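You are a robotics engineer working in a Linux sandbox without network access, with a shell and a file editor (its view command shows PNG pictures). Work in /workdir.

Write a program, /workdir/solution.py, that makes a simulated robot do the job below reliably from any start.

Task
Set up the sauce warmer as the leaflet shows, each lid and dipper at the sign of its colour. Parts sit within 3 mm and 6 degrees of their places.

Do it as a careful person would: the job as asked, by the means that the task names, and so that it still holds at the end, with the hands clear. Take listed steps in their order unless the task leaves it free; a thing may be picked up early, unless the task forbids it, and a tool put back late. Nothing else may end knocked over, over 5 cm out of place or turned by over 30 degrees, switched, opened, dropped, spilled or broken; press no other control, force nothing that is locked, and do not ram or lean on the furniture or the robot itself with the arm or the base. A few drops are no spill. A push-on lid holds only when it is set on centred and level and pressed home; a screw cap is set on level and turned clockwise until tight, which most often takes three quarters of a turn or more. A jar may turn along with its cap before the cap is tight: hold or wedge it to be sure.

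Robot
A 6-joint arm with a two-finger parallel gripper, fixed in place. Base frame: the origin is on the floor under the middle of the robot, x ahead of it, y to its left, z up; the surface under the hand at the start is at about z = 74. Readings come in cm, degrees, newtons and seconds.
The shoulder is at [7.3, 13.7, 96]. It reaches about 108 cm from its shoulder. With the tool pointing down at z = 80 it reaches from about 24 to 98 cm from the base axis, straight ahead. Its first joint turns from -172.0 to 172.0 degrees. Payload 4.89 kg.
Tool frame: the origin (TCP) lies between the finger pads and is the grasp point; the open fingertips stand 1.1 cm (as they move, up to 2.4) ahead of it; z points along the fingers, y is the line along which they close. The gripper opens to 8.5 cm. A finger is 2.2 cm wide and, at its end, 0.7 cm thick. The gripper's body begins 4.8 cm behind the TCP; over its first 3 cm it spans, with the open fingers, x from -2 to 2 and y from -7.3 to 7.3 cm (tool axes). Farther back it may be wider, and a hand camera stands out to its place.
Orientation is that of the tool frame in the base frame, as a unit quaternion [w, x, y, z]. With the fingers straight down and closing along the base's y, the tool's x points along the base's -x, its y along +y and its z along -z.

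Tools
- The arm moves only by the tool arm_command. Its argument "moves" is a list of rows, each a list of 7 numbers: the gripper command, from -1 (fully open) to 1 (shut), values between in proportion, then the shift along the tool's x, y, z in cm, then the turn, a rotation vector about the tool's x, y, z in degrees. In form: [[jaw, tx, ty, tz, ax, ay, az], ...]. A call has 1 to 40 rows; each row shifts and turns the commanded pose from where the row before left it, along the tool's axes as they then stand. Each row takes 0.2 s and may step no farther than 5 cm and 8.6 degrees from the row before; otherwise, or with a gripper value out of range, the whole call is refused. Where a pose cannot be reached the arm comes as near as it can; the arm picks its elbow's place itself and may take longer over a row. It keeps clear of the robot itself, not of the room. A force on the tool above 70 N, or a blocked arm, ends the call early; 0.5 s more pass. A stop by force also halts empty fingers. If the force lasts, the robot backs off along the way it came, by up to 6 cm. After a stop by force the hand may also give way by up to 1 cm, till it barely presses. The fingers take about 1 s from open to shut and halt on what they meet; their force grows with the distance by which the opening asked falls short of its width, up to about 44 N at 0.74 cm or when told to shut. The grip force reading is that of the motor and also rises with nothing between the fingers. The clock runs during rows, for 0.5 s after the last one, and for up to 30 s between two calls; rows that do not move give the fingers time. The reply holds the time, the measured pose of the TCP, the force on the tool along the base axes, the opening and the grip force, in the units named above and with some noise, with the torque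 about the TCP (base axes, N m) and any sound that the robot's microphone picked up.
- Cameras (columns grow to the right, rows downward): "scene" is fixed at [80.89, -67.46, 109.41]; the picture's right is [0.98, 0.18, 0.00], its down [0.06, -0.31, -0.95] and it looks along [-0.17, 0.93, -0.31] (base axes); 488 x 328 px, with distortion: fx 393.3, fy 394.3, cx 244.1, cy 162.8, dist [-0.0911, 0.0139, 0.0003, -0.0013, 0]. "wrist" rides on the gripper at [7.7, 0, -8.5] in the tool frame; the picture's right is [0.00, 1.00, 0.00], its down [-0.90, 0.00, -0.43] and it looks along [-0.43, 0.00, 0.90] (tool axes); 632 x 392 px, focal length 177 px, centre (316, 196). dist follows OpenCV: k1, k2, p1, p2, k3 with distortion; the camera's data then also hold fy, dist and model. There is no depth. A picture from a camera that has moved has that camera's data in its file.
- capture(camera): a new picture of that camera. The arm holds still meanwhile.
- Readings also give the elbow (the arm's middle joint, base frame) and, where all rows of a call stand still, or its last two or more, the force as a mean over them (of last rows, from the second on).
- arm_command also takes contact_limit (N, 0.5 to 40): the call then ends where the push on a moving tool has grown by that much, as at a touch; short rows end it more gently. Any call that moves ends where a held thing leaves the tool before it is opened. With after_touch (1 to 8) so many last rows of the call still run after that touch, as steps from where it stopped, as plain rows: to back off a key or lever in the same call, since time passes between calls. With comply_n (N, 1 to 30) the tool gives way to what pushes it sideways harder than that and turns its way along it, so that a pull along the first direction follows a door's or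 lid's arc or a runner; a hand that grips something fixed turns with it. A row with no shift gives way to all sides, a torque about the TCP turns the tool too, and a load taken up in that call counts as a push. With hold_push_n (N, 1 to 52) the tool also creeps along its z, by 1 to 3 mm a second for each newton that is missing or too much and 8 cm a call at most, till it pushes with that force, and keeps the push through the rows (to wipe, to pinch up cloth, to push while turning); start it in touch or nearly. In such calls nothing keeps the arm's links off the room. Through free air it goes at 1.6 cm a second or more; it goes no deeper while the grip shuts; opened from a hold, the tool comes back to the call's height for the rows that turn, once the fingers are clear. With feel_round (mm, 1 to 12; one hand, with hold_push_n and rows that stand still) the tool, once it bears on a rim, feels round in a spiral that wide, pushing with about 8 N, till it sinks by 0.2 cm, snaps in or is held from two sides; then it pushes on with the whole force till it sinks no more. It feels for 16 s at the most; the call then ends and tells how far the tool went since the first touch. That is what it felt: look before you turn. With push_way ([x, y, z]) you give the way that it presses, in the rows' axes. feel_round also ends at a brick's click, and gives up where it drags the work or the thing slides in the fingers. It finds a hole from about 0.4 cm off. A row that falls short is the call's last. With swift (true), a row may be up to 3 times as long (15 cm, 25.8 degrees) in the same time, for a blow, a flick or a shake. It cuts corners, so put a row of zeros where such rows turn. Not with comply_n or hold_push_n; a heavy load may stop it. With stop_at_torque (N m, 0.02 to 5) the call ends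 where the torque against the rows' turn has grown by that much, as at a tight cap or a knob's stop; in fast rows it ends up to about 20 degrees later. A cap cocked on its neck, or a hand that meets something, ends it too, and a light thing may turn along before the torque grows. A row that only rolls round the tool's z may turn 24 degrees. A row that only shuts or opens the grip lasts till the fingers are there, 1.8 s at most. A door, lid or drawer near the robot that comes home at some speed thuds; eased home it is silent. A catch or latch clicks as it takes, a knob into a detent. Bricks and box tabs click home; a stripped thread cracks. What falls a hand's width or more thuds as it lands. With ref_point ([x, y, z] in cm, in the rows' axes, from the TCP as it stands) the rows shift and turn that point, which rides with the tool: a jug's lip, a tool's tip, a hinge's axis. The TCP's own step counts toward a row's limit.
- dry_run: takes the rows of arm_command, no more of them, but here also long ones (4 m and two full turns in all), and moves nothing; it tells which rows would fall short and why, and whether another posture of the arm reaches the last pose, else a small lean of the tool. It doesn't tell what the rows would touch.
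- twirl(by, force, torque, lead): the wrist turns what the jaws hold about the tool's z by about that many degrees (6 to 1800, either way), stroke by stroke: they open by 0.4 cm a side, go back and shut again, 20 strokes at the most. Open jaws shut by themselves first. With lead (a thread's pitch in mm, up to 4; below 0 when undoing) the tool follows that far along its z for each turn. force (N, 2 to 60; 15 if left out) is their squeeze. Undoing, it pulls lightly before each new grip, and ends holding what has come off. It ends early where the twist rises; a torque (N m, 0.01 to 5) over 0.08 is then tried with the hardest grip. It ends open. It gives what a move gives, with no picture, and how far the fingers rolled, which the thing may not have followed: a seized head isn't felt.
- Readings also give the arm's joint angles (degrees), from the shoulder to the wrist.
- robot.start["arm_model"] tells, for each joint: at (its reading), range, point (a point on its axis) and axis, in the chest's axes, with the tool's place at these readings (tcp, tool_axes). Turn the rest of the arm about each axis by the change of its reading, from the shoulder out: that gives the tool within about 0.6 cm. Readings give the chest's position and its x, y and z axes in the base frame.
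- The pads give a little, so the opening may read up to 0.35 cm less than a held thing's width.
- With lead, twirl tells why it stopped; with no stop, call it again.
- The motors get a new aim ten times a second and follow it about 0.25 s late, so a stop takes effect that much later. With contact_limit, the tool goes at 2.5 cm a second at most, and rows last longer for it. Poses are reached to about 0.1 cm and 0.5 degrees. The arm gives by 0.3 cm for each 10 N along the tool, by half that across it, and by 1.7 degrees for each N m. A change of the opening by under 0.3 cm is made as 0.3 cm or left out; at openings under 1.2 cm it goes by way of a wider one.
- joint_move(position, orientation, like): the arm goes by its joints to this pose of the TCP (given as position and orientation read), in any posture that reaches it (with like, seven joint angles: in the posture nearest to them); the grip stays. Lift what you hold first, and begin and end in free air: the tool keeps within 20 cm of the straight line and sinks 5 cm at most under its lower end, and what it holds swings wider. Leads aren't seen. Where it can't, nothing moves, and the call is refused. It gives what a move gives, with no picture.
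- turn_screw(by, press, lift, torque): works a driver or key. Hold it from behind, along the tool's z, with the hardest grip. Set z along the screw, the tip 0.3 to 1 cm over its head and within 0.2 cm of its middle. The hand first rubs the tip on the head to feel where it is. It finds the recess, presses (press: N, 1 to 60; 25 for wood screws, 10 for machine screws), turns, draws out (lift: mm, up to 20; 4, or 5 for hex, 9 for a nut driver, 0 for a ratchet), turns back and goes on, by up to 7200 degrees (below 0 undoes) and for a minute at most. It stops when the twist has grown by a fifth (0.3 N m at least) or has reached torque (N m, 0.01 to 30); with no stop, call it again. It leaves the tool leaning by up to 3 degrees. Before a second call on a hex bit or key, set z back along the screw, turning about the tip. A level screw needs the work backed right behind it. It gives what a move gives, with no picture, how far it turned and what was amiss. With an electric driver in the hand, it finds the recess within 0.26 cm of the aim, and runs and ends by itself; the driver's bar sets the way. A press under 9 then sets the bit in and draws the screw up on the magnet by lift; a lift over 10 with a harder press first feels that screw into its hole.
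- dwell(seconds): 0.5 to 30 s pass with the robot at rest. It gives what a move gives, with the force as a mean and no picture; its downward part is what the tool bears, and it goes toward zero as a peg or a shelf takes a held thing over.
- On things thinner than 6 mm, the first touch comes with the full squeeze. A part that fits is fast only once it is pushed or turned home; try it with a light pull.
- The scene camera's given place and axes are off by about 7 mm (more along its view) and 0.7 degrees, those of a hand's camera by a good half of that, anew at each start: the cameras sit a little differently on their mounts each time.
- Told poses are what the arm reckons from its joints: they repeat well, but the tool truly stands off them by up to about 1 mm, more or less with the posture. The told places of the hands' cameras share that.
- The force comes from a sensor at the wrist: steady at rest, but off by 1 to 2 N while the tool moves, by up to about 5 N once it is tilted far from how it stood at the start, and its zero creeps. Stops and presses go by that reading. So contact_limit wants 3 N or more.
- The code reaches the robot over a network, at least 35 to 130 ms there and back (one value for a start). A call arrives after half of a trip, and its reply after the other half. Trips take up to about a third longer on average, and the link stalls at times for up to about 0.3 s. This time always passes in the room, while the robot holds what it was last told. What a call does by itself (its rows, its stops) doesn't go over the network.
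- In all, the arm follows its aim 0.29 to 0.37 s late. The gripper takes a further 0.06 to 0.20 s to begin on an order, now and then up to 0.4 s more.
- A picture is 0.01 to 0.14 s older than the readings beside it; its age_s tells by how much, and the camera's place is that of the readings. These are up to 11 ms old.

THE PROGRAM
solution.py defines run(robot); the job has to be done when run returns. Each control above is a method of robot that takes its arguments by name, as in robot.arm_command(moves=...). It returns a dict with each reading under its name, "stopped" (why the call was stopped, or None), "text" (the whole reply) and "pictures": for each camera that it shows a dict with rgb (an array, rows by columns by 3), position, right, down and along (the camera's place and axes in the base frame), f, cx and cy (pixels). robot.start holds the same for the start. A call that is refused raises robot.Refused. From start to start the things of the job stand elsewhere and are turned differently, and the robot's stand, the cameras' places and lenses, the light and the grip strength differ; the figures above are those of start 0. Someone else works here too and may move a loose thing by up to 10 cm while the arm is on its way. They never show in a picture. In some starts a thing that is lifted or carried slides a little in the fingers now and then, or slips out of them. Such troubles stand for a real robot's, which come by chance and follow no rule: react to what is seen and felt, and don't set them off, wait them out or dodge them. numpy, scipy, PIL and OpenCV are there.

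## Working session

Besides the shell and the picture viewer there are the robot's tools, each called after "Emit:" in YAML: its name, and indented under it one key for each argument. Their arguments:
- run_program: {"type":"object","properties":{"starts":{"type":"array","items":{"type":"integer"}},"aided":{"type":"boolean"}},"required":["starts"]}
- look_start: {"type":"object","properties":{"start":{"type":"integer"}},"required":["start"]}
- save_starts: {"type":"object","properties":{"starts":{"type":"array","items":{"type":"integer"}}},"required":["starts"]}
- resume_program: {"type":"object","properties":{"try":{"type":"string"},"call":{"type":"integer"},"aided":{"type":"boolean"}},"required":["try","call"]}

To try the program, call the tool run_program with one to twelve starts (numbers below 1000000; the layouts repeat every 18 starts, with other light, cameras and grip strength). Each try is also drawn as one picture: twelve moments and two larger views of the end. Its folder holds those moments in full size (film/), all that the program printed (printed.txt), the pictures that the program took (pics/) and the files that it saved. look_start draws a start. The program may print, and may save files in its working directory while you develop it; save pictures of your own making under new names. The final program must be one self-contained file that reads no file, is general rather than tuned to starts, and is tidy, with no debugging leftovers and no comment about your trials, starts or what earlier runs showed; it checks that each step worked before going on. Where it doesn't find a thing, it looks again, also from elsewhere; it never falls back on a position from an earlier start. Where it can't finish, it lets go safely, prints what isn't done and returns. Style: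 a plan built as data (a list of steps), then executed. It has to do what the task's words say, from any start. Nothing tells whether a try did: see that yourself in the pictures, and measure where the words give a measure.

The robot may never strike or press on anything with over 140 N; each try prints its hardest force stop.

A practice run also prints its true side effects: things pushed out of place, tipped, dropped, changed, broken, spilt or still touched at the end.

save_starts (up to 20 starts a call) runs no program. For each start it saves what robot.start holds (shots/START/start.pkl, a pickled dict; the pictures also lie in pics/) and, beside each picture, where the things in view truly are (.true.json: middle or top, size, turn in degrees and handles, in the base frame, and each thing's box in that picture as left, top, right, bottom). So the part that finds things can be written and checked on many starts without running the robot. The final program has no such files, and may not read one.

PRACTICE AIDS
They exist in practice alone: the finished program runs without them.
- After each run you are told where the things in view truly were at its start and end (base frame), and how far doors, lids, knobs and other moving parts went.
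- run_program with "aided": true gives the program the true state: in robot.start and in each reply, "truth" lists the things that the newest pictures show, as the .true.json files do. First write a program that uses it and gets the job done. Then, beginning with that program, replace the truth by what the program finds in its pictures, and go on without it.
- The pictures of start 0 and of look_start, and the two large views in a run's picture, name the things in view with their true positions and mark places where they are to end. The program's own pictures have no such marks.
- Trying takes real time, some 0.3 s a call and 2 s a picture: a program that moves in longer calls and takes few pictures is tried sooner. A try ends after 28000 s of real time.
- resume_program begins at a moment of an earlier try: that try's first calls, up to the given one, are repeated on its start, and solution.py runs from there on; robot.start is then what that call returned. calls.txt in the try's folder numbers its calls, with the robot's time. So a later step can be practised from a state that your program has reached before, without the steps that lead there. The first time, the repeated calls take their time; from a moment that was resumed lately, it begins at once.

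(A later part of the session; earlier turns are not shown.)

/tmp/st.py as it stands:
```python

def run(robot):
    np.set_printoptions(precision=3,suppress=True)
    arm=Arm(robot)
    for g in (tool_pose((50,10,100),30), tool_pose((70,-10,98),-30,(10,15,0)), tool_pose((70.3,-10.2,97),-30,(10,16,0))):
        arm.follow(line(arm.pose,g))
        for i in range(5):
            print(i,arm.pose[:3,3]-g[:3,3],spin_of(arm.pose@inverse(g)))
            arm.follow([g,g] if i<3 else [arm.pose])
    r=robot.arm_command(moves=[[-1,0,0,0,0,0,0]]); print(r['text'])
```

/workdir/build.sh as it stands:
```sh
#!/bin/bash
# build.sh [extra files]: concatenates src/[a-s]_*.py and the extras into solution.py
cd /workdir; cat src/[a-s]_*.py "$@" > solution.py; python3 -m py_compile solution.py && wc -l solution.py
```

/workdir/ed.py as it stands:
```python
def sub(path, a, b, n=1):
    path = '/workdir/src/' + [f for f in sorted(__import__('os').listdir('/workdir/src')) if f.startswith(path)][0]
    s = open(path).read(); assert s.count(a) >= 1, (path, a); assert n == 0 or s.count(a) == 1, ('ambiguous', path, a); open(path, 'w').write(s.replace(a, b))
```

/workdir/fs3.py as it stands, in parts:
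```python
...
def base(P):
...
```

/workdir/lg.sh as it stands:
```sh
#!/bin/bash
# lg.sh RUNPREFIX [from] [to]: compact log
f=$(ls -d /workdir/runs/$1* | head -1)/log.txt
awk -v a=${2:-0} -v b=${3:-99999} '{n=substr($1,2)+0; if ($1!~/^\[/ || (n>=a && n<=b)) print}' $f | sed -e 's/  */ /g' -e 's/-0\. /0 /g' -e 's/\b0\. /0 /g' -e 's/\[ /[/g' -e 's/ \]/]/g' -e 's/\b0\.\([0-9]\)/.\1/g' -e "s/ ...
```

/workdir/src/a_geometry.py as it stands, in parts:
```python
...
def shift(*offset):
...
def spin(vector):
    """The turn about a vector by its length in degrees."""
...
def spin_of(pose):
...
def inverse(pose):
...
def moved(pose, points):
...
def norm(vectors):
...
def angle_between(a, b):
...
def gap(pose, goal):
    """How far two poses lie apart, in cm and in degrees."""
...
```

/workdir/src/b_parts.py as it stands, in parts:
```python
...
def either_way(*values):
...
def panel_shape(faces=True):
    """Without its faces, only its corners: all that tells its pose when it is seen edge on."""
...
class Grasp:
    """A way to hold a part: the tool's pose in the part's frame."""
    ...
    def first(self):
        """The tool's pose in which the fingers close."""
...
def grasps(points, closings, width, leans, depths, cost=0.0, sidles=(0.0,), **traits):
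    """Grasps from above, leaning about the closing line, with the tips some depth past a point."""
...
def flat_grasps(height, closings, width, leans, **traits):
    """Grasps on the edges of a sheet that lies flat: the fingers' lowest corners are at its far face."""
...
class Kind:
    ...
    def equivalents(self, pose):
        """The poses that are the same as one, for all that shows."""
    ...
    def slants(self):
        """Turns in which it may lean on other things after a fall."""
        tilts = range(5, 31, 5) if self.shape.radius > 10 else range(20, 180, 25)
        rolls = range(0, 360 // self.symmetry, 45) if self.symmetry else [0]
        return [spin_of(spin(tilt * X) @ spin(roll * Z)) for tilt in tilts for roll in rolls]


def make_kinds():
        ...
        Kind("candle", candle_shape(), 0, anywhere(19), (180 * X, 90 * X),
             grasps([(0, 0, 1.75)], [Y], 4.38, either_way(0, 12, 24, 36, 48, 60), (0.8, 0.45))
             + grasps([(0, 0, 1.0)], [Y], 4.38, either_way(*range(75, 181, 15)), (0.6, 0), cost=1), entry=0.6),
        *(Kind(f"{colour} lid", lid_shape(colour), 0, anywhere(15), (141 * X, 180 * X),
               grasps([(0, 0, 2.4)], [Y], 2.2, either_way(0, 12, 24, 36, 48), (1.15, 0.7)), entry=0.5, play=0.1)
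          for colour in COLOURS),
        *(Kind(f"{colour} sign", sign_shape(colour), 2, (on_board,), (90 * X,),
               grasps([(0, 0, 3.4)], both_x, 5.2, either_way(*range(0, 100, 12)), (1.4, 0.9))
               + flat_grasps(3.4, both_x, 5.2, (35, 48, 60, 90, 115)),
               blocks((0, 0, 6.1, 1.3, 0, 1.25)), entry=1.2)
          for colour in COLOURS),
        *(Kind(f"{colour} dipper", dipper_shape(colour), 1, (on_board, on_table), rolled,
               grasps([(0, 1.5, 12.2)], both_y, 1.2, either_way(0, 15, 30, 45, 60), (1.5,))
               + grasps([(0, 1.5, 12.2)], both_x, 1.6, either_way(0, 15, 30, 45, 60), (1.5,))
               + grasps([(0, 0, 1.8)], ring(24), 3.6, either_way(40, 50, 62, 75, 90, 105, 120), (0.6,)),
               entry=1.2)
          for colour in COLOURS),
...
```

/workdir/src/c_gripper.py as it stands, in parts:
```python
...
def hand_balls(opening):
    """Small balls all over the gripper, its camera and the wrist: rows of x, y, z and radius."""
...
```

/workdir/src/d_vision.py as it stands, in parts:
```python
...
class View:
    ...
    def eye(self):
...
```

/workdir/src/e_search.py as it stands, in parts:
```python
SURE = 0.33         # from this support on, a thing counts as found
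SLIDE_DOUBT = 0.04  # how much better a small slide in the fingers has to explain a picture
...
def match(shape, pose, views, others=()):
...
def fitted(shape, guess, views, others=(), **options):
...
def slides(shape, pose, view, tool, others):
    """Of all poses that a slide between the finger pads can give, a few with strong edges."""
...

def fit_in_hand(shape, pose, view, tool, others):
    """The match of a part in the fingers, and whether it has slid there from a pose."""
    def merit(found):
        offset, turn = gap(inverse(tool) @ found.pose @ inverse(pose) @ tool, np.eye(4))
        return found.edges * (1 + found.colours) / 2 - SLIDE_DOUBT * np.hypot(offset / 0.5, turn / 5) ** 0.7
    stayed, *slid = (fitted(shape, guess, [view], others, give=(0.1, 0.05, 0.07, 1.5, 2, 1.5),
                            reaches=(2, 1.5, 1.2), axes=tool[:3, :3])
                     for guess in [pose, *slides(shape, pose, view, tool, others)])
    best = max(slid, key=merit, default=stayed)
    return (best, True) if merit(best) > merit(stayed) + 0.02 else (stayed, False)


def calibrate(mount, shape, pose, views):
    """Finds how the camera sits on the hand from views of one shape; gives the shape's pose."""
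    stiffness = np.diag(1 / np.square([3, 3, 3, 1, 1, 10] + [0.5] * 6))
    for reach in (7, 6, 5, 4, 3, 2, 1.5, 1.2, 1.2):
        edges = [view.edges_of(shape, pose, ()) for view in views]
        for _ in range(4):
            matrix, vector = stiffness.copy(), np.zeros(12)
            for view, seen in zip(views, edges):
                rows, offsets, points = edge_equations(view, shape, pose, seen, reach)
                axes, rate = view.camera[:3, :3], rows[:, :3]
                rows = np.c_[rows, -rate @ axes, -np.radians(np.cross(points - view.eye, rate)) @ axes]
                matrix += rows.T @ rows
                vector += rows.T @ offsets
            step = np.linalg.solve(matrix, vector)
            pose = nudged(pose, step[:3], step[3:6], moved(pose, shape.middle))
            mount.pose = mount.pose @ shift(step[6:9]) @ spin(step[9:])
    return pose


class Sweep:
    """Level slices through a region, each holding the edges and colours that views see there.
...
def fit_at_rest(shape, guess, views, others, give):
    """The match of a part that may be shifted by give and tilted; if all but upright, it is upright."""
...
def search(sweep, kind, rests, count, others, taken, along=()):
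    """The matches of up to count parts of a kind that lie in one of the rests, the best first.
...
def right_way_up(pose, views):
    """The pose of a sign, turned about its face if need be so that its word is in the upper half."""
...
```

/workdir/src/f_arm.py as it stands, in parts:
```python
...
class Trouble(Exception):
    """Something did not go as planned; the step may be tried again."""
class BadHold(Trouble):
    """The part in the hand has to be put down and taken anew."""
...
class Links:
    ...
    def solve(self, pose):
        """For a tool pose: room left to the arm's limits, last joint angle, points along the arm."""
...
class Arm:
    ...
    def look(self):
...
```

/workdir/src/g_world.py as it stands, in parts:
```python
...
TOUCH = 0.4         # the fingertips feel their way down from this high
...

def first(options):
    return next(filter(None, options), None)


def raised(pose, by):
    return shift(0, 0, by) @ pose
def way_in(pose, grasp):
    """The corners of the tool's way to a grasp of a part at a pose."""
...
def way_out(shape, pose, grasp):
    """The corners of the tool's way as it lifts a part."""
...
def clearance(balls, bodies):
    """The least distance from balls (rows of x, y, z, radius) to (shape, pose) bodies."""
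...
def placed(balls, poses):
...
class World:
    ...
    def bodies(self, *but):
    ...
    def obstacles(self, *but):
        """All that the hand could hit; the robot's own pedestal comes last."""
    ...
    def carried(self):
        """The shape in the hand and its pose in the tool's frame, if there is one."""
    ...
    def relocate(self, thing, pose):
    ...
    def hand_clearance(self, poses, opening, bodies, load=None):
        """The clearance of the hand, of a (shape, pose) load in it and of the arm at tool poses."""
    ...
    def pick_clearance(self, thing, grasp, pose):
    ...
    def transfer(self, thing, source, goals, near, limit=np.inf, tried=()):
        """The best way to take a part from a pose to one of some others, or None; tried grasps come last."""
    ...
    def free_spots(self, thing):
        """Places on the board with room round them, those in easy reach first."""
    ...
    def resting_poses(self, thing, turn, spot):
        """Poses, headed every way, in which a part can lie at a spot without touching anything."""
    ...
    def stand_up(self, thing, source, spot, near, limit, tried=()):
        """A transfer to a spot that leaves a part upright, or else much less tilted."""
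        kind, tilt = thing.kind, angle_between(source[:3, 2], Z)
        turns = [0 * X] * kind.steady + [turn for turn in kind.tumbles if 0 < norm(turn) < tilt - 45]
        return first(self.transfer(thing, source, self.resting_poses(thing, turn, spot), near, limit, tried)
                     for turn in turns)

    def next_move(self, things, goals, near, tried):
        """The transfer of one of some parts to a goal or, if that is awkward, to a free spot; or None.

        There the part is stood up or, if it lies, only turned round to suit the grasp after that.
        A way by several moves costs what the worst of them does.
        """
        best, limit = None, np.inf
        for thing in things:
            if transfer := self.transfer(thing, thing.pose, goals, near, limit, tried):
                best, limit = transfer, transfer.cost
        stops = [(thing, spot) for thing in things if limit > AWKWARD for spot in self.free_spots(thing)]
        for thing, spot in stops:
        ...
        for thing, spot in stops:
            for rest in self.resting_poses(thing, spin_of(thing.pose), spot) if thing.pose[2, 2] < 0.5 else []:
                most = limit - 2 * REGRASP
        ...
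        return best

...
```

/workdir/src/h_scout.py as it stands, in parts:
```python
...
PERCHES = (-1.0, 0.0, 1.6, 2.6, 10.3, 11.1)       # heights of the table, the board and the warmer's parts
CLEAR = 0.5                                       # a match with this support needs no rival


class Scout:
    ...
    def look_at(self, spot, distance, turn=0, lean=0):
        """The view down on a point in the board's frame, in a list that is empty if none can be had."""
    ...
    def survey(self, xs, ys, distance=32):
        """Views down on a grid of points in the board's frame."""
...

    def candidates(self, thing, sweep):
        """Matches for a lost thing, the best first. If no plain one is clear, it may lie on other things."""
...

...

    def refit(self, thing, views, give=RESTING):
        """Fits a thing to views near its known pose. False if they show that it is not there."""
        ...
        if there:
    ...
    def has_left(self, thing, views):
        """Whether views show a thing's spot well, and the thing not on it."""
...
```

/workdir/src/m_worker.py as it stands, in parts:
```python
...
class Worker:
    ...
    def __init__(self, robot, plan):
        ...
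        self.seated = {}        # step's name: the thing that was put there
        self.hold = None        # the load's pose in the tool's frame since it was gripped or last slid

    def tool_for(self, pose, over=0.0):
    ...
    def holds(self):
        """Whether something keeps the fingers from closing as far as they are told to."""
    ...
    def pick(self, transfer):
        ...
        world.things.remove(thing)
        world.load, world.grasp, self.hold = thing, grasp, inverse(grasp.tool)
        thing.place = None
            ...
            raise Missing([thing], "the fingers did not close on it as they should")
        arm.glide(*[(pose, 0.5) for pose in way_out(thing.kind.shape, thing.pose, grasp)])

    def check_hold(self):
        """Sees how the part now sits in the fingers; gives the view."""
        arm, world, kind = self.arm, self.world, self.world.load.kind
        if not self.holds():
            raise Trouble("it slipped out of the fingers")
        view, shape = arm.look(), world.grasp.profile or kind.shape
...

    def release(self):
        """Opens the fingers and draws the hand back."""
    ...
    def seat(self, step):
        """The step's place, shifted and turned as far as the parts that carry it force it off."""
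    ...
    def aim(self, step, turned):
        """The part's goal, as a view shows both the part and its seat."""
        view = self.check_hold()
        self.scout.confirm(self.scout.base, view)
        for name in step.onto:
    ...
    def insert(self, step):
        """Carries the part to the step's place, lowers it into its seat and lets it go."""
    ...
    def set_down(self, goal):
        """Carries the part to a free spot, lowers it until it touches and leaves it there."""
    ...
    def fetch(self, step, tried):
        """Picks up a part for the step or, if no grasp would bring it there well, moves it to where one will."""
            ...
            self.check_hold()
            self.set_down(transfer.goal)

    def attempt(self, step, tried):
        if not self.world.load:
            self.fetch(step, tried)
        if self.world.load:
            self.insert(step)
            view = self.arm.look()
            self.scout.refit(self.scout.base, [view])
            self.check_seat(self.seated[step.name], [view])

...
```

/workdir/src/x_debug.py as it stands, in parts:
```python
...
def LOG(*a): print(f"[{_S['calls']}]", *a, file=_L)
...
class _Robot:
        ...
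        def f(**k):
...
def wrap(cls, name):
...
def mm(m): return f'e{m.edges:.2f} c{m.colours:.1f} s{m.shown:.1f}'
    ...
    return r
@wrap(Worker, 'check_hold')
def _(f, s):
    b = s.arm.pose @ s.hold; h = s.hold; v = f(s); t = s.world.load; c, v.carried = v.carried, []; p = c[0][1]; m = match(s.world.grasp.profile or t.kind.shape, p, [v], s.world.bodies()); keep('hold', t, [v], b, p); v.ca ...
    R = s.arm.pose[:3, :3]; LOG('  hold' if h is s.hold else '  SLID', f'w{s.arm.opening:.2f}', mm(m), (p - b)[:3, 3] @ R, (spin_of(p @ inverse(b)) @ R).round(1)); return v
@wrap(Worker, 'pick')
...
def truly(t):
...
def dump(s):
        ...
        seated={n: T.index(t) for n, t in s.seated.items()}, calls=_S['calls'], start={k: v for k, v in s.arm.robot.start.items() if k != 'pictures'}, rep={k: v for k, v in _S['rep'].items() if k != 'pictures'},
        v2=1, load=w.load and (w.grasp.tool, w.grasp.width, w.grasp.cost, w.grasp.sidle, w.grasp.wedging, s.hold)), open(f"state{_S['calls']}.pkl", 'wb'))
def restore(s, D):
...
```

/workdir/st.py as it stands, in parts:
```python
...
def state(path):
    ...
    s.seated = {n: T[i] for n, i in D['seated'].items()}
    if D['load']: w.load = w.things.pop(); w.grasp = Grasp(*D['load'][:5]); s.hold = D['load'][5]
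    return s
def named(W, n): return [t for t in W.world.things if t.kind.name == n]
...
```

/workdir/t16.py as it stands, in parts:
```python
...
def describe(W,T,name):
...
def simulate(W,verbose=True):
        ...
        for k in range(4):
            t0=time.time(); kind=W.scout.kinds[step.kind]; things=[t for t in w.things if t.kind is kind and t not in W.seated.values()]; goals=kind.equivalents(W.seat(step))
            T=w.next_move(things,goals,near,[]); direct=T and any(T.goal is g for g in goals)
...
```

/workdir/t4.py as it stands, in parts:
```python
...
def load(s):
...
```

View /workdir/v/a.png

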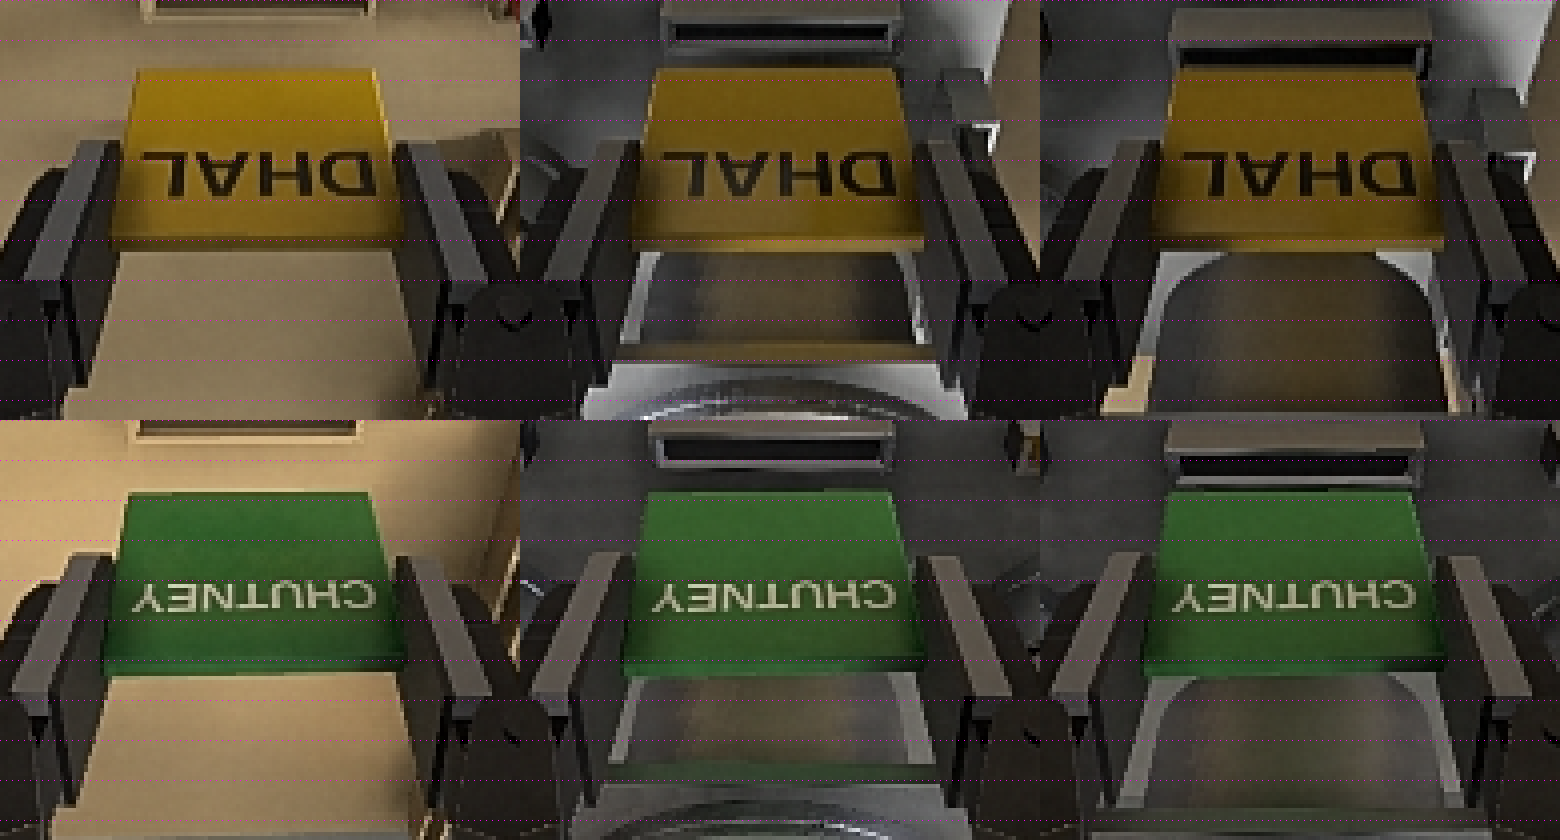

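```bash
cd /workdir; cat > /tmp/e.py <<'EOF'
import sys; sys.path.insert(0,'/workdir')
from ed import sub
s=open('/workdir/src/e_search.py').read()
a=s.index("def fit_in_hand("); b=s.index("def calibrate(")
s=s[:a]+'''def fit_in_hand(shape, pose, view, tool, others, trust):
    """The match of a part in the fingers: at a pose, unless another is better by more than trust."""
    def merit(found):
        offset, turn = gap(inverse(tool) @ found.pose @ inverse(pose) @ tool, np.eye(4))
        return found.edges * (1 + found.colours) / 2 - SLIDE_DOUBT * np.hypot(offset / 0.5, turn / 5) ** 0.7
    stayed = match(shape, pose, [view], others)
    slid = max((fitted(shape, guess, [view], others, give=(0.1, 0.05, 0.07, 1.5, 2, 1.5),
                       reaches=(2, 1.5, 1.2), axes=tool[:3, :3])
                for guess in [pose, *slides(shape, pose, view, tool, others)]), key=merit)
    return slid if merit(slid) > merit(stayed) + trust else stayed


'''+s[b:]
open('/workdir/src/e_search.py','w').write(s)
s=open('/workdir/src/m_worker.py').read()
a=s.index("    def check_hold("); b=s.index("    def release(")
s=s[:a]+'''    def check_hold(self, trust=0.07):
        """Sees how the part now sits in the fingers; gives the view.

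        Over a seat, the edges behind a part mislead, so what was seen before is trusted a little.
        """
        arm, world = self.arm, self.world
        if not self.holds():
            raise Trouble("it slipped out of the fingers")
        view, pose = arm.look(), arm.pose @ world.carried[1]
        shape = world.grasp.profile or world.load.kind.shape
        if world.grasp.wedging:
            found = fitted(shape, pose, [view], world.bodies(), give=(0.5, 0.5, 0.5, 5, 5, 5),
                           reaches=(10, 8, 6, 4, 3, 2, 1.5, 1.2))
        else:
            found = fit_in_hand(shape, pose, view, arm.pose, world.bodies(), trust)
        if found.edges < 0.15:
            raise BadHold("it is not to be seen in the fingers")
        world.grasp = dataclasses.replace(world.grasp, tool=inverse(found.pose) @ arm.pose)
        view.carried = [(world.load.kind.shape, found.pose)]
        return view

'''+s[b:]
open('/workdir/src/m_worker.py','w').write(s)
sub('m_', "        self.hold = None        # the load's pose in the tool's frame since it was gripped or last slid\n", "")
sub('m_', "world.load, world.grasp, self.hold = thing, grasp, inverse(grasp.tool)", "world.load, world.grasp = thing, grasp")
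sub('m_', "way_out(thing.kind.shape, thing.pose, grasp)])\n", "way_out(thing.kind.shape, thing.pose, grasp)])\n        self.check_hold(trust=-1)\n")
sub('m_', '''self.world.load.kind
        self.check_hold()
        goal = self.choose_goal''', '''self.world.load.kind
        goal = self.choose_goal''')
sub('m_', '''            self.check_hold()
            self.set_down(transfer.goal)''', '''            self.set_down(transfer.goal)''')
sub('m_', '''        if not self.world.load:
            self.fetch(step, tried)
''', '''        if self.world.load:
            self.check_hold()
        else:
            self.fetch(step, tried)
''')
# planning: any tumble as a stop
sub('g_', '''        """A transfer to a spot that leaves a part upright, or else much less tilted."""
        kind, tilt = thing.kind, angle_between(source[:3, 2], Z)
        turns = [0 * X] * kind.steady + [turn for turn in kind.tumbles if 0 < norm(turn) < tilt - 45]
        return first(self.transfer(thing, source, self.resting_poses(thing, turn, spot), near, limit, tried)
                     for turn in turns)
''', '''        """The best transfer that leaves a part upright at a spot, or None."""
        goals = self.resting_poses(thing, 0 * X, spot) if thing.kind.steady else []
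        return self.transfer(thing, source, goals, near, limit, tried)

    def lying_poses(self, thing, spot):
        """Poses in which a fallen part can be laid at a spot; one that can roll stays rolled as it is."""
        turns = [spin_of(thing.pose)] if thing.kind.symmetry == 1 else thing.kind.tumbles
        return [pose for turn in turns if thing.pose[2, 2] < 0.9 for pose in self.resting_poses(thing, turn, spot)]
''')
sub('g_', "for rest in self.resting_poses(thing, spin_of(thing.pose), spot) if thing.pose[2, 2] < 0.5 else []:", "for rest in self.lying_poses(thing, spot):")
sub('g_', "There the part is stood up or, if it lies, only turned round to suit the grasp after that.", "There the part is stood up or, if it has fallen, only laid as suits the grasp after that.")
sub('g_', '''def first(options):
    return next(filter(None, options), None)


''', '')
sub('b_', '''               + flat_grasps(3.4, both_x''', '''               + grasps([(0, 0, 1.2)], both_x, 5.2, either_way(*range(90, 181, 15)), (0.9, 0.4), cost=-1)
               + flat_grasps(3.4, both_x''')
# search
s=open('/workdir/src/h_scout.py').read()
a=s.index("    def candidates("); b=s.index("    def refit(")
s=s[:a]+'''    def candidates(self, thing, sweep, enough):
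        """Matches for a lost thing, the best first. If none has enough support, it may lie on others."""
        world, kind, riders = self.world, thing.kind, self.world.riders(thing)
        others = [*world.bodies(*riders), (world.furniture[0], world.board)]
        twins = [(shape, pose) for shape, pose in others if shape is kind.shape]
        along = [(rider.kind.shape, inverse(thing.pose) @ rider.pose) for rider in riders]
        found = [fit_at_rest(kind.shape, thing.pose, sweep.views, world.bodies(), (0.4, 0.4, 0.3))]
        for rests in kind.rests + kind.falls, [(turn, PERCHES) for turn in kind.slants()]:
            if max(candidate.support for candidate in found) < enough:
                found += search(sweep, kind, rests, 2, others, twins, along)
        return sorted((candidate for candidate in found if candidate.support > SURE and candidate.shown > 0.3),
                      key=lambda candidate: -candidate.support * candidate.shown ** 0.2)

    def sweep_round(self, thing, views, reach, cell):
        x, y, _ = moved(inverse(self.world.board), thing.middle)
        reach += thing.kind.shape.radius
        return Sweep(views[:], self.world.board, (x - reach, max(y - reach, -24)), (x + reach, y + reach),
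                     cell * (2 if thing.kind.shape.radius > 20 else 1))

    def examine(self, thing, pose, views):
        """Looks from near by for a thing at about a pose, and notes it as it shows; adds to the views."""
        world, shape = self.world, thing.kind.shape
        world.relocate(thing, pose)
        thing.lost = False
        spot = moved(inverse(world.board), thing.middle)
        near = [view for turn in (0, -100, 100) for view in self.look_at(spot, 17 + shape.radius, turn, 15)]
        views += near
        thing.lost = True
        for found in self.candidates(thing, self.sweep_round(thing, near or views, 3, 0.2), 0.7)[:1]:
            world.relocate(thing, right_way_up(found.pose, near or views) if "sign" in thing.kind.name else found.pose)
            thing.lost = False

    def find_again(self, thing):
        """Looks for a lost thing round where it was, then farther off, and for what it may have upset."""
        world, views, last = self.world, [], thing.pose
        x, y, _ = moved(inverse(world.board), thing.middle)
        if thing.kind.name == "leaflet":
            world.stands.pop(thing, None)
        for spread, distance in ((7, 29), (15, 33), (30, 38)):
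            views += self.survey((x - spread, x + spread), np.clip((y - spread, y + spread), -20, 24), distance)
            for candidate in self.candidates(thing, self.sweep_round(thing, views, 1.5 * spread + 6, 0.25), 0.55)[:2]:
                self.examine(thing, candidate.pose, views)
                if not thing.lost:
                    for other in world.things:
                        other.lost |= other is not thing and other.place is None and self.has_left(other, views)
                    return
            world.relocate(thing, last)
        raise Trouble(f"the {thing.kind.name} is not to be seen any more")

'''+s[b:]
s=s.replace("CLEAR = 0.5                                       # a match with this support needs no rival\n","")
open('/workdir/src/h_scout.py','w').write(s)
sub('b_', '''        """Turns in which it may lean on other things after a fall."""
        tilts = range(5, 31, 5) if self.shape.radius > 10 else range(20, 180, 25)
        rolls = range(0, 360 // self.symmetry, 45) if self.symmetry else [0]
        return [spin_of(spin(tilt * X) @ spin(roll * Z)) for tilt in tilts for roll in rolls]
''', '''        """Turns in which it may lie or lean on other things after a fall."""
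        tilts = range(5, 31, 5) if self.shape.radius > 10 else range(20, 180, 25)
        rolls = range(0, 360 // self.symmetry, 45) if self.symmetry else [0]
        leaning = [spin_of(spin(tilt * X) @ spin(roll * Z)) for tilt in tilts for roll in rolls]
        return [0 * X, *self.tumbles, *leaning] if self.tumbles else []
''')
# debug
sub('x_', '''@wrap(Worker, 'check_hold')
def _(f, s):
    b = s.arm.pose @ s.hold; h = s.hold; v = f(s); t''', '''@wrap(Worker, 'check_hold')
def _(f, s, **k):
    b = s.arm.pose @ s.world.carried[1]; v = f(s, **k); t''')
sub('x_', '''LOG('  hold' if h is s.hold else '  SLID', f'w{s.arm.opening:.2f}', mm(m), (p - b)[:3, 3] @ R, (spin_of(p @ inverse(b)) @ R).round(1)); return v''',
 '''g = gap(p, b); t.pose = p
    LOG('  hold' if g[0] < (.25 if k or s.world.grasp.wedging else .001) and g[1] < 3 else '  SLID', f'w{s.arm.opening:.2f}', mm(m), (p - b)[:3, 3] @ R, (spin_of(p @ inverse(b)) @ R).round(1), truly(t)); return v''')
sub('x_', "w.grasp.wedging, s.hold))", "w.grasp.wedging, w.grasp.grounded, w.grasp.rearing, w.grasp.profile is not None))")
sub('x_', "w.grasp = Grasp(*D['load'][:5]); s.hold = D['load'][5]", "w.grasp = Grasp(*D['load'][:7], panel_shape(False) if D['load'][7] else None)")
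EOF
python3 /tmp/e.py; grep -n "hold = D" st.py; sed -i "s/w.grasp = Grasp(\*D\['load'\]\[:5\]); s.hold = D\['load'\]\[5\]/w.grasp = Grasp(*D['load'][:5])/" st.py; grep -n "first(" src/*.py; ls runs/031_start4/*.pkl runs/031_start0/*.pkl | tr '\n' ' '; python3 t16.py runs/031_start4/state585.pkl runs/031_start0/state425.pkl
```

```text
10:    if D['load']: w.load = w.things.pop(); w.grasp = Grasp(*D['load'][:5]); s.hold = D['load'][5]
src/b_parts.py:159:    def first(self):
runs/031_start0/fits.pkl runs/031_start0/state103.pkl runs/031_start0/state130.pkl runs/031_start0/state147.pkl runs/031_start0/state171.pkl runs/031_start0/state188.pkl runs/031_start0/state209.pkl runs/031_start0/state227.pkl runs/031_start0/state246.pkl runs/031_start0/state265.pkl runs/031_start0/state282.pkl runs/031_start0/state297.pkl runs/031_start0/state312.pkl runs/031_start0/state330.pkl runs/031_start0/state347.pkl runs/031_start0/state365.pkl runs/031_start0/state383.pkl runs/031_start0/state425.pkl runs/031_start0/state446.pkl runs/031_start0/state467.pkl runs/031_start0/state488.pkl runs/031_start0/state509.pkl runs/031_start0/state51.pkl runs/031_start0/state530.pkl runs/031_start0/state551.pkl runs/031_start0/state68.pkl runs/031_start0/state85.pkl runs/031_start4/fits.pkl runs/031_start4/state116.pkl runs/031_start4/state136.pkl runs/031_start4/state155.pkl runs/031_start4/state174.pkl runs/031_start4/state191.pkl runs/031_start4/state211.pkl runs/031_start4/state228.pkl runs/031_start4/state246.pkl runs/031_start4/state263.pkl runs/031_start4/state282.pkl runs/031_start4/state299.pkl runs/031_start4/state317.pkl runs/031_start4/state338.pkl runs/031_start4/state363.pkl runs/031_start4/state427.pkl runs/031_start4/state468.pkl runs/031_start4/state51.pkl runs/031_start4/state511.pkl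 runs/031_start4/state520.pkl runs/031_start4/state529.pkl runs/031_start4/state585.pkl runs/031_start4/state606.pkl runs/031_start4/state627.pkl runs/031_start4/state648.pkl runs/031_start4/state68.pkl runs/031_start4/state95.pkl green sign NO GRASP
green sign NO GRASP
```

```bash
cd /workdir; cat > t26.py <<'EOF'
from t18 import *
def pickwhy(w,t,g,pose):
    own, (far, beside, tool) = [(t.kind.shape, pose)], way_in(pose, g)
    way = [tool, beside, beside @ shift(0, 0, -2), beside @ shift(0, 0, -4), far]; balls = hand_balls(round(g.opening, 1))
    names=[u.kind.name for u in w.things if u is not t and not u.lost]+['stand']*len(w.stands)+['table','ped']
    up=[raised(q,TOUCH*g.grounded) for q in way]; c=sorted((clearance(placed(balls,up),[b]),n) for b,n in zip(w.obstacles(t),names))[:2]
    out=way_out(t.kind.shape,pose,g); c2=sorted((clearance(placed(hand_balls(round(g.width,1)),out),[b]),n) for b,n in zip(w.obstacles(t),names))[:1]
    return f"own {clearance(placed(balls,way),own):.2f} "+' '.join(f'{n} {v:.1f}' for v,n in c+c2)+f" arm {w.hand_clearance(up,g.opening,w.obstacles(t)):.1f} room {min(w.links.solve(q)[0] for q in way):.0f} all {w.pick_clearance(t,g,pose):.1f}"
if __name__=='__main__':
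  for a in sys.argv[2:]:
    W=state(a); w=W.world; t=named(W,sys.argv[1])[0]; print(a,moved(inverse(W.scout.base.pose),t.middle),(inverse(W.scout.base.pose)@t.pose)[:3,2]); L=[]
    for g in t.kind.grasps:
        for p in t.kind.equivalents(t.pose):
            lean=angle_between((p@g.tool)[:3,2],-Z)
            if lean<70: L.append((w.pick_clearance(t,g,p),f"c{g.cost:.1f} {'G' if g.grounded else ''} lean {lean:.0f} "+pickwhy(w,t,g,p)))
    for _,l in sorted(L,key=lambda x:-x[0])[:8]: print('  ',l)
EOF
python3 t26.py "green sign" runs/031_start4/state585.pkl runs/031_start0/state425.pkl
```

```text
runs/031_start4/state585.pkl [-0.2  -4.78  3.21] [-0.16 -0.84 -0.53]
   c3.8 G lean 32 own 0.53 plate -0.2 yellow sign 0.4 plate -0.4 arm -0.2 room 7 all -0.3
   c3.8 G lean 32 own 0.53 plate -0.2 yellow sign 0.4 plate -0.4 arm -0.2 room 12 all -0.3
   c3.8 G lean 32 own 0.53 plate -0.2 yellow sign 0.4 plate -0.4 arm -0.2 room 7 all -0.3
   c3.8 G lean 32 own 0.53 plate -0.2 yellow sign 0.4 plate -0.4 arm -0.2 room 12 all -0.3
   c2.6  lean 26 own 0.63 base -0.3 yellow sign -0.1 plate -0.3 arm -0.3 room 7 all -0.3
   c2.6  lean 26 own 0.63 base -0.3 yellow sign -0.1 plate -0.3 arm -0.3 room 15 all -0.3
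   c2.6  lean 26 own 0.63 base -0.3 yellow sign -0.1 plate -0.3 arm -0.3 room 7 all -0.3
   c2.6  lean 26 own 0.63 base -0.3 yellow sign -0.1 plate -0.3 arm -0.3 room 15 all -0.3
runs/031_start0/state425.pkl [ 0.46 -9.84  1.75] [-0.   -0.67 -0.74]
   c4.3 G lean 23 own 0.53 table 0.6 base 1.9 table 2.0 arm 0.6 room 13 all 0.6
   c4.3 G lean 23 own 0.53 table 0.6 base 1.9 table 2.0 arm 0.6 room 13 all 0.6
   c1.8  lean 33 own 0.63 base 0.0 table 1.9 base 1.3 arm 0.0 room 9 all 0.0
   c1.8  lean 33 own 0.63 base 0.0 table 1.9 base 1.3 arm 0.0 room 9 all 0.0
   c2.1  lean 18 own 0.63 base -0.1 yellow sign 1.3 base 1.3 arm -0.1 room 18 all -0.1
   c2.1  lean 18 own 0.63 base -0.1 leaflet 1.2 base 1.3 arm -0.1 room 2 all -0.1
   c2.1  lean 18 own 0.63 base -0.1 yellow sign 1.3 base 1.3 arm -0.1 room 18 all -0.1
   c2.1  lean 18 own 0.63 base -0.1 leaflet 1.2 base 1.3 arm -0.1 room 2 all -0.1
```

```bash
cd /workdir; cat > /tmp/e.py <<'EOF'
import sys; sys.path.insert(0,'/workdir')
from ed import sub
sub('b_', '''               + grasps([(0, 0, 1.2)], both_x, 5.2, either_way(*range(90, 181, 15)), (0.9, 0.4), cost=-1)
''', '''               + grasps(np.outer((0.8, 2.0, 3.2), Z), both_x, 5.2, either_way(*range(45, 181, 15)), (0.3,), cost=0.5)
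''')
sub('g_', "if transfer := then and self.transfer(thing, thing.pose, [then.source], near, most, tried):",
"if transfer := then and self.transfer(thing, thing.pose, [raised(rest, 2 * TOUCH)], near, most, tried):")
sub('g_', "[raised(rest, 2 * TOUCH)]", "[raised(then.source, 2 * TOUCH)]")
sub('b_', "cost + abs(lean) / 50 + 0.7 * rank", "cost + min(abs(lean), 75) / 50 + 0.7 * rank")
EOF
python3 /tmp/e.py;  python3 t26.py "green sign" runs/031_start4/state585.pkl | head -5; python3 t16.py runs/031_start4/state585.pkl runs/031_start0/state425.pkl
```

```text
runs/031_start4/state585.pkl [-0.2  -4.78  3.21] [-0.16 -0.84 -0.53]
   c1.7  lean 62 own 0.63 yellow sign -0.2 pot 0.3 plate -0.2 arm -0.2 room 5 all -0.2
   c1.7  lean 62 own 0.63 yellow sign -0.2 table 0.1 plate -0.2 arm -0.2 room 5 all -0.2
   c1.7  lean 62 own 0.63 yellow sign -0.2 pot 0.3 plate -0.2 arm -0.2 room 5 all -0.2
   c1.7  lean 62 own 0.63 yellow sign -0.2 table 0.1 plate -0.2 arm -0.2 room 5 all -0.2
green sign NO GRASP
green sign NO GRASP
```

```bash
cd /workdir; python3 t26.py "green sign" runs/031_start0/state425.pkl | head -5; cat > t27.py <<'EOF'
from t26 import *
W=state('runs/031_start0/state425.pkl'); w=W.world; t=named(W,'green sign')[0]; goals=t.kind.equivalents(W.seat(plan['green sign'])); near=W.arm.pose
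for spot in w.free_spots(t)[:2]:
    L=w.lying_poses(t,spot); print(moved(inverse(w.board),spot[:3,3]),len(L))
    for rest in L[::3]:
        then=w.transfer(t,rest,goals,near); T=then and w.transfer(t,t.pose,[raised(then.source,.8)],near); T2=w.transfer(t,t.pose,[raised(p,.8) for p in t.kind.equivalents(rest)],near)
        print('  ',then and describe(W,then,'then'), T and describe(W,T,'T'), T2 and describe(W,T2,'T2'))
EOF
python3 t27.py
```

```text
runs/031_start0/state425.pkl [ 0.46 -9.84  1.75] [-0.   -0.67 -0.74]
   c2.0  lean 18 own 0.63 base 0.7 table 0.7 base 0.9 arm 0.7 room 17 all 0.7
   c2.0  lean 18 own 0.63 base 0.7 table 0.7 base 0.9 arm 0.7 room 17 all 0.7
   c2.0  lean 3 own 0.63 base 0.7 table 1.0 base 1.0 arm 0.7 room 3 all 0.7
   c2.0  lean 3 own 0.63 base 0.7 table 1.0 base 1.0 arm 0.7 room 3 all 0.7
[33.  4.  0.] 18
   None None T2             cost 6.6 w5.2 lean 18/30 clr 0.7/0.5 hid 0.00 cam [  0. -11.]
   then           cost 6.7 w5.2 lean 55/35 clr 0.5/1.7 hid 0.00 cam [-0.  1.] T              cost 6.5 w5.2 lean 18/30 clr 0.7/0.5 hid 0.00 cam [10. -5.] T2             cost 6.5 w5.2 lean 18/30 clr 0.7/0.5 hid 0.00 cam [10. -5.]
   None None T2             cost 6.4 w5.2 lean 18/30 clr 0.7/0.5 hid 0.00 cam [9. 6.]
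   None None T2             cost 6.4 w5.2 lean 18/30 clr 0.7/0.5 hid 0.00 cam [-0. 11.]
   None None T2             cost 6.5 w5.2 lean 18/30 clr 0.7/0.5 hid 0.00 cam [-10.   5.]
   None None T2             cost 10.0 w5.2 lean 18/30 clr 0.2/0.5 hid 0.00 cam [2. 1.]
[-39.   0.   0.] 18
   None None T2             cost 8.7 w5.2 lean 3/45 clr 0.7/0.2 hid 0.00 cam [ 0. -1.]
   None None T2             cost 6.6 w5.2 lean 18/30 clr 0.7/0.5 hid 0.00 cam [10. -5.]
   None None T2             cost 6.5 w5.2 lean 18/30 clr 0.7/0.5 hid 0.00 cam [9. 6.]
   None None T2             cost 6.4 w5.2 lean 18/30 clr 0.7/0.5 hid 0.00 cam [-0. 11.]
   then           cost 7.5 w5.2 lean 55/35 clr 0.5/1.7 hid 0.00 cam [-0.  1.] T              cost 6.4 w5.2 lean 18/30 clr 0.7/0.5 hid 0.00 cam [-10.   5.] T2             cost 6.4 w5.2 lean 18/30 clr 0.7/0.5 hid 0.00 cam [-10.   5.]
   then           cost 7.6 w5.2 lean 55/35 clr 0.5/1.7 hid 0.00 cam [-0.  1.] T              cost 6.5 w5.2 lean 18/30 clr 0.7/0.5 hid 0.00 cam [-9. -6.] T2             cost 6.5 w5.2 lean 18/30 clr 0.7/0.5 hid 0.00 cam [-9. -6.]
```

```bash
cd /workdir; sed -i 's/things=\[t for t in w.things if t.kind is kind and t not in W.seated.values()\]/things=[W.seated[step.name]] if step.name in W.seated else [t for t in w.things if t.kind is kind and t not in W.seated.values()]/' t16.py; python3 t16.py runs/031_start0/state425.pkl; echo runs/031_start0/state425.pkl > resume.txt; ./build.sh src/x_debug.py
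```

```text
green sign*    cost 6.3 w5.2 lean 18/30 clr 0.7/0.5 hid 0.00 cam [-4. 10.] route 22 14 h 8/11 244.4s 0.2s
green sign*    cost 4.8 w5.2 lean 42/48 clr 1.5/1.9 hid 0.00 cam [-4. 11.] route 14 17 h 3/5 120.4s 0.1s
green sign     cost 2.8 w5.2 lean 24/24 clr 1.9/0.6 hid 0.00 cam [-0.  3.] route 14 17 h 10/15 0.9s 0.2s
red sign       cost 3.1 w5.2 lean 24/24 clr 1.1/0.8 hid 0.00 cam [0. 3.] route 15 20 h 14/19 1.5s 0.3s
2036 solution.py
```

Emit:
resume_program:
  try: "031_start0"
  call: 425
  aided: true

```text
start 0: the program ran to its end; ended at 1169 s after 88 calls; force stops 0; side effects: none; picture: runs/032_start0/film.png
truly, at the start (base frame, cm): warmer base middle [50.9, 28.7, 77.0], turned 133.0 degrees; warming candle middle [40.5, 18.7, 76.1], turned -144.0 degrees; sauce pot middle [11.4, 48.7, 77.4], turned -52.0 degrees; yellow knob lid middle [82.7, -7.3, 76.3], turned -119.0 degrees; yellow dipper middle [92.0, 22.6, 75.9], turned -57.0 degrees; yellow dhal sign middle [62.8, -4.5, 77.2], turned -45.0 degrees; warming candle middle [56.8, -7.0, 75.7], turned -17.0 degrees; sauce pot middle [23.3, 52.1, 77.6], turned -45.0 degrees; green knob lid middle [91.2, 1.4, 76.3], turned 138.0 degrees; green dipper middle [70.9, 1.8, 82.0], turned -121.0 degrees; green chutney sign middle [66.7, -0.5, 77.2], turned -45.0 degrees; warming candle middle [42.3, 7.5, 75.7], turned 159.0 degrees; sauce pot middle [28.1, 61.9, 77.6], turned -147.0 degrees; red knob lid middle [72.8, -17.4, 76.3], turned 79.0 degrees; red dipper middle [77.2, 8.2, 82.0], turned 53.0 degrees; red sambal sign middle [56.4, 1.9, 77.2], turned -45.0 degrees
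truly, at the end (base frame, cm): warmer base middle [50.9, 28.7, 77.0], turned 133.0 degrees; sauce pot middle [45.4, 36.0, 83.0], turned -94.0 degrees; yellow knob lid middle [57.7, 22.7, 86.6], turned -92.0 degrees; yellow dipper middle [52.2, 17.5, 83.8], turned 133.0 degrees; yellow dhal sign middle [62.8, 27.3, 79.0], turned 133.0 degrees; warming candle middle [51.6, 29.4, 77.9], turned 36.0 degrees; sauce pot middle [57.7, 22.8, 83.0], turned -66.0 degrees; green knob lid middle [51.6, 29.4, 86.6], turned 71.0 degrees; green dipper middle [46.1, 24.3, 83.8], turned 133.0 degrees; warming candle middle [45.5, 35.9, 77.9], turned -159.0 degrees; sauce pot middle [51.6, 29.4, 83.0], turned 178.0 degrees; red knob lid middle [45.4, 35.9, 86.6], turned 137.0 degrees; red dipper middle [40.0, 30.7, 83.8], turned 133.0 degrees; end panel middle [61.2, 19.1, 81.4], turned -47.0 degrees; end panel middle [42.1, 39.6, 81.4], turned -47.0 degrees; pot rack middle [51.6, 29.4, 85.0], turned -47.0 degrees
the warmer is set up
```

```bash
cd /workdir; ./lg.sh 032_start0 | cut -c1-200; rm resume.txt
```

```text
[425] green sign: pick at [-2.8 12.5 1.9] tilt 138 cost 6.3 w5.2 lean 18/30 clr .7/.5 hid .0
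[433] hold w5.21 e0.85 c0.5 s0.4 [-.07 .01 -.04] [.2 .6 -.1] | true [-.02 .12 -.18] tilt 138
[436] SLID w5.21 e0.66 c1.0 s0.4 [-.42 .02 .53] [.3 7.8 .1] | true [-.24 .56 .39] tilt 89
[440] refit green sign True e0.87 c0.7 s0.6 [.01 -.03 -.37] [-.6 -.8 .4]
[440] green sign: pick at [-35.9 9.6 .3] tilt 91 cost 5.6 w5.2 lean 43/48 clr .8/1.9 hid .0
[449] hold w5.21 e0.84 c1.0 s0.3 [.18 0 -.1] [.2 1.6 -.2] | true [.01 .07 .07] tilt 90
[452] SLID w5.21 e0.79 c1.0 s0.3 [-.18 -.02 .11] [0 -1.8 .1] | true [-.04 .16 -.19] tilt 2
[456] refit green sign True e0.83 c1.0 s0.5 [-.02 -.05 .02] [-1.5 0 -.1]
[456] green sign: pick at [-39. .1 2.3] tilt 1 cost 2.8 w5.2 lean 23/24 clr 2.1/.6 hid .0
[464] hold w5.21 e0.85 c0.6 s0.4 [-.03 -.01 .02] [.2 .7 .1] | true [-.09 .12 -.07] tilt 0
[467] SLID w5.21 e0.73 c0.9 s0.4 [.13 -.03 .06] [.3 1.4 .2] | true [.07 .05 -.06] tilt 0
[469] SLID w5.21 e0.78 c0.6 s0.4 [-.09 0 -.03] [0 -1.2 -.1] | true [.05 .1 -.12] tilt 1
[470] home True [-.03 .02 .05] stopped
[473] SITS green sign True [-.01 .03 0] [-.1 0 1.3] | true [.05 .08 -.15] tilt 0 inbase [.05 -7.78 4.]
[473] red sign: pick at [20.1 -12.5 2.2] tilt 0 cost 3.2 w5.2 lean 24/24 clr 1.1/.8 hid .0
[481] hold w5.21 e0.79 c1.0 s0.4 [0 .01 0] [-.1 -.5 -.2] | true [.04 .11 -.12] tilt 0
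[484] SLID w5.21 e0.82 c1.0 s0.4 [.02 -.01 .08] [0 .1 .2] | true [-.02 .06 -.08] tilt 1
[486] hold w5.21 e0.81 c0.8 s0.4 [0 0 0.] [0 0 0.] | true [.08 .09 -.09] tilt 1
[489] home True [-.01 .01 -.06] stopped
[492] SITS red sign True [.01 .03 0] [-.1 0 .8] | true [.03 .12 -.21] tilt 0 inbase [9.03 -7.76 4.]
[511] refit yellow lid True e0.65 c1.0 s3.0 [.13 0 -.14] [-.4 .6 0]
[511] SITS yellow lid True [.03 0 -.17] [-.3 0 0] | true [-.04 .08 -.18] tilt 0 inbase [-9.02 -.92 11.6]
[511] refit green lid True e0.68 c1.0 s3.2 [.09 .01 -.14] [.3 .1 0]
[511] SITS green lid True [-.05 0 -.17] [.4 -.4 0] | true [-.02 .06 -.13] tilt 0 inbase [.04 -.99 11.6]
[511] SITS red lid True [.03 .01 -.09] [-.5 -.4 0] | true [-.01 .13 -.16] tilt 0 inbase [9.02 -.85 11.6]
[511] refit yellow dipper True e0.67 c1.0 s2.3 [-.13 -.04 .01] [1.6 -.2 -1.4]
[511] SITS yellow dipper True [-.16 .02 .01] [.3 -.2 -1.4] | true [.03 .15 -.19] tilt 0 inbase [-9.1 6.65 8.8]
[511] refit green dipper True e0.73 c1.0 s2.2 [0 -.04 -.02] [.8 -.8 .2]
[511] SITS green dipper True [-.03 -.1 -.02] [.7 -.1 -.8] | true [.04 .12 -.12] tilt 0 inbase [.03 6.51 8.8]
[511] refit red dipper True e0.65 c1.0 s2.3 [-.03 .03 .06] [.5 .5 2.4]
[511] SITS red dipper True [-.08 .06 .06] [.4 .7 1.3] | true [-.07 .1 -.14] tilt 0 inbase [8.87 6.64 8.8]
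[511] SITS yellow sign True [.06 -.07 -.04] [-.2 .2 .1] | true [-.05 .08 -.32] tilt 0 inbase [-9.11 -7.78 4.]
[511] SITS green sign True [.01 .09 -.02] [.7 -.2 -.1] | true [0 .06 -.29] tilt 0 inbase [.02 -7.78 4.]
[511] SITS red sign True [.01 .05 -.01] [.2 0 .2] | true [-.01 .09 -.26] tilt 0 inbase [9.01 -7.79 4.]
[513] END 837s real, cpu 603s, clock 1168.5
```

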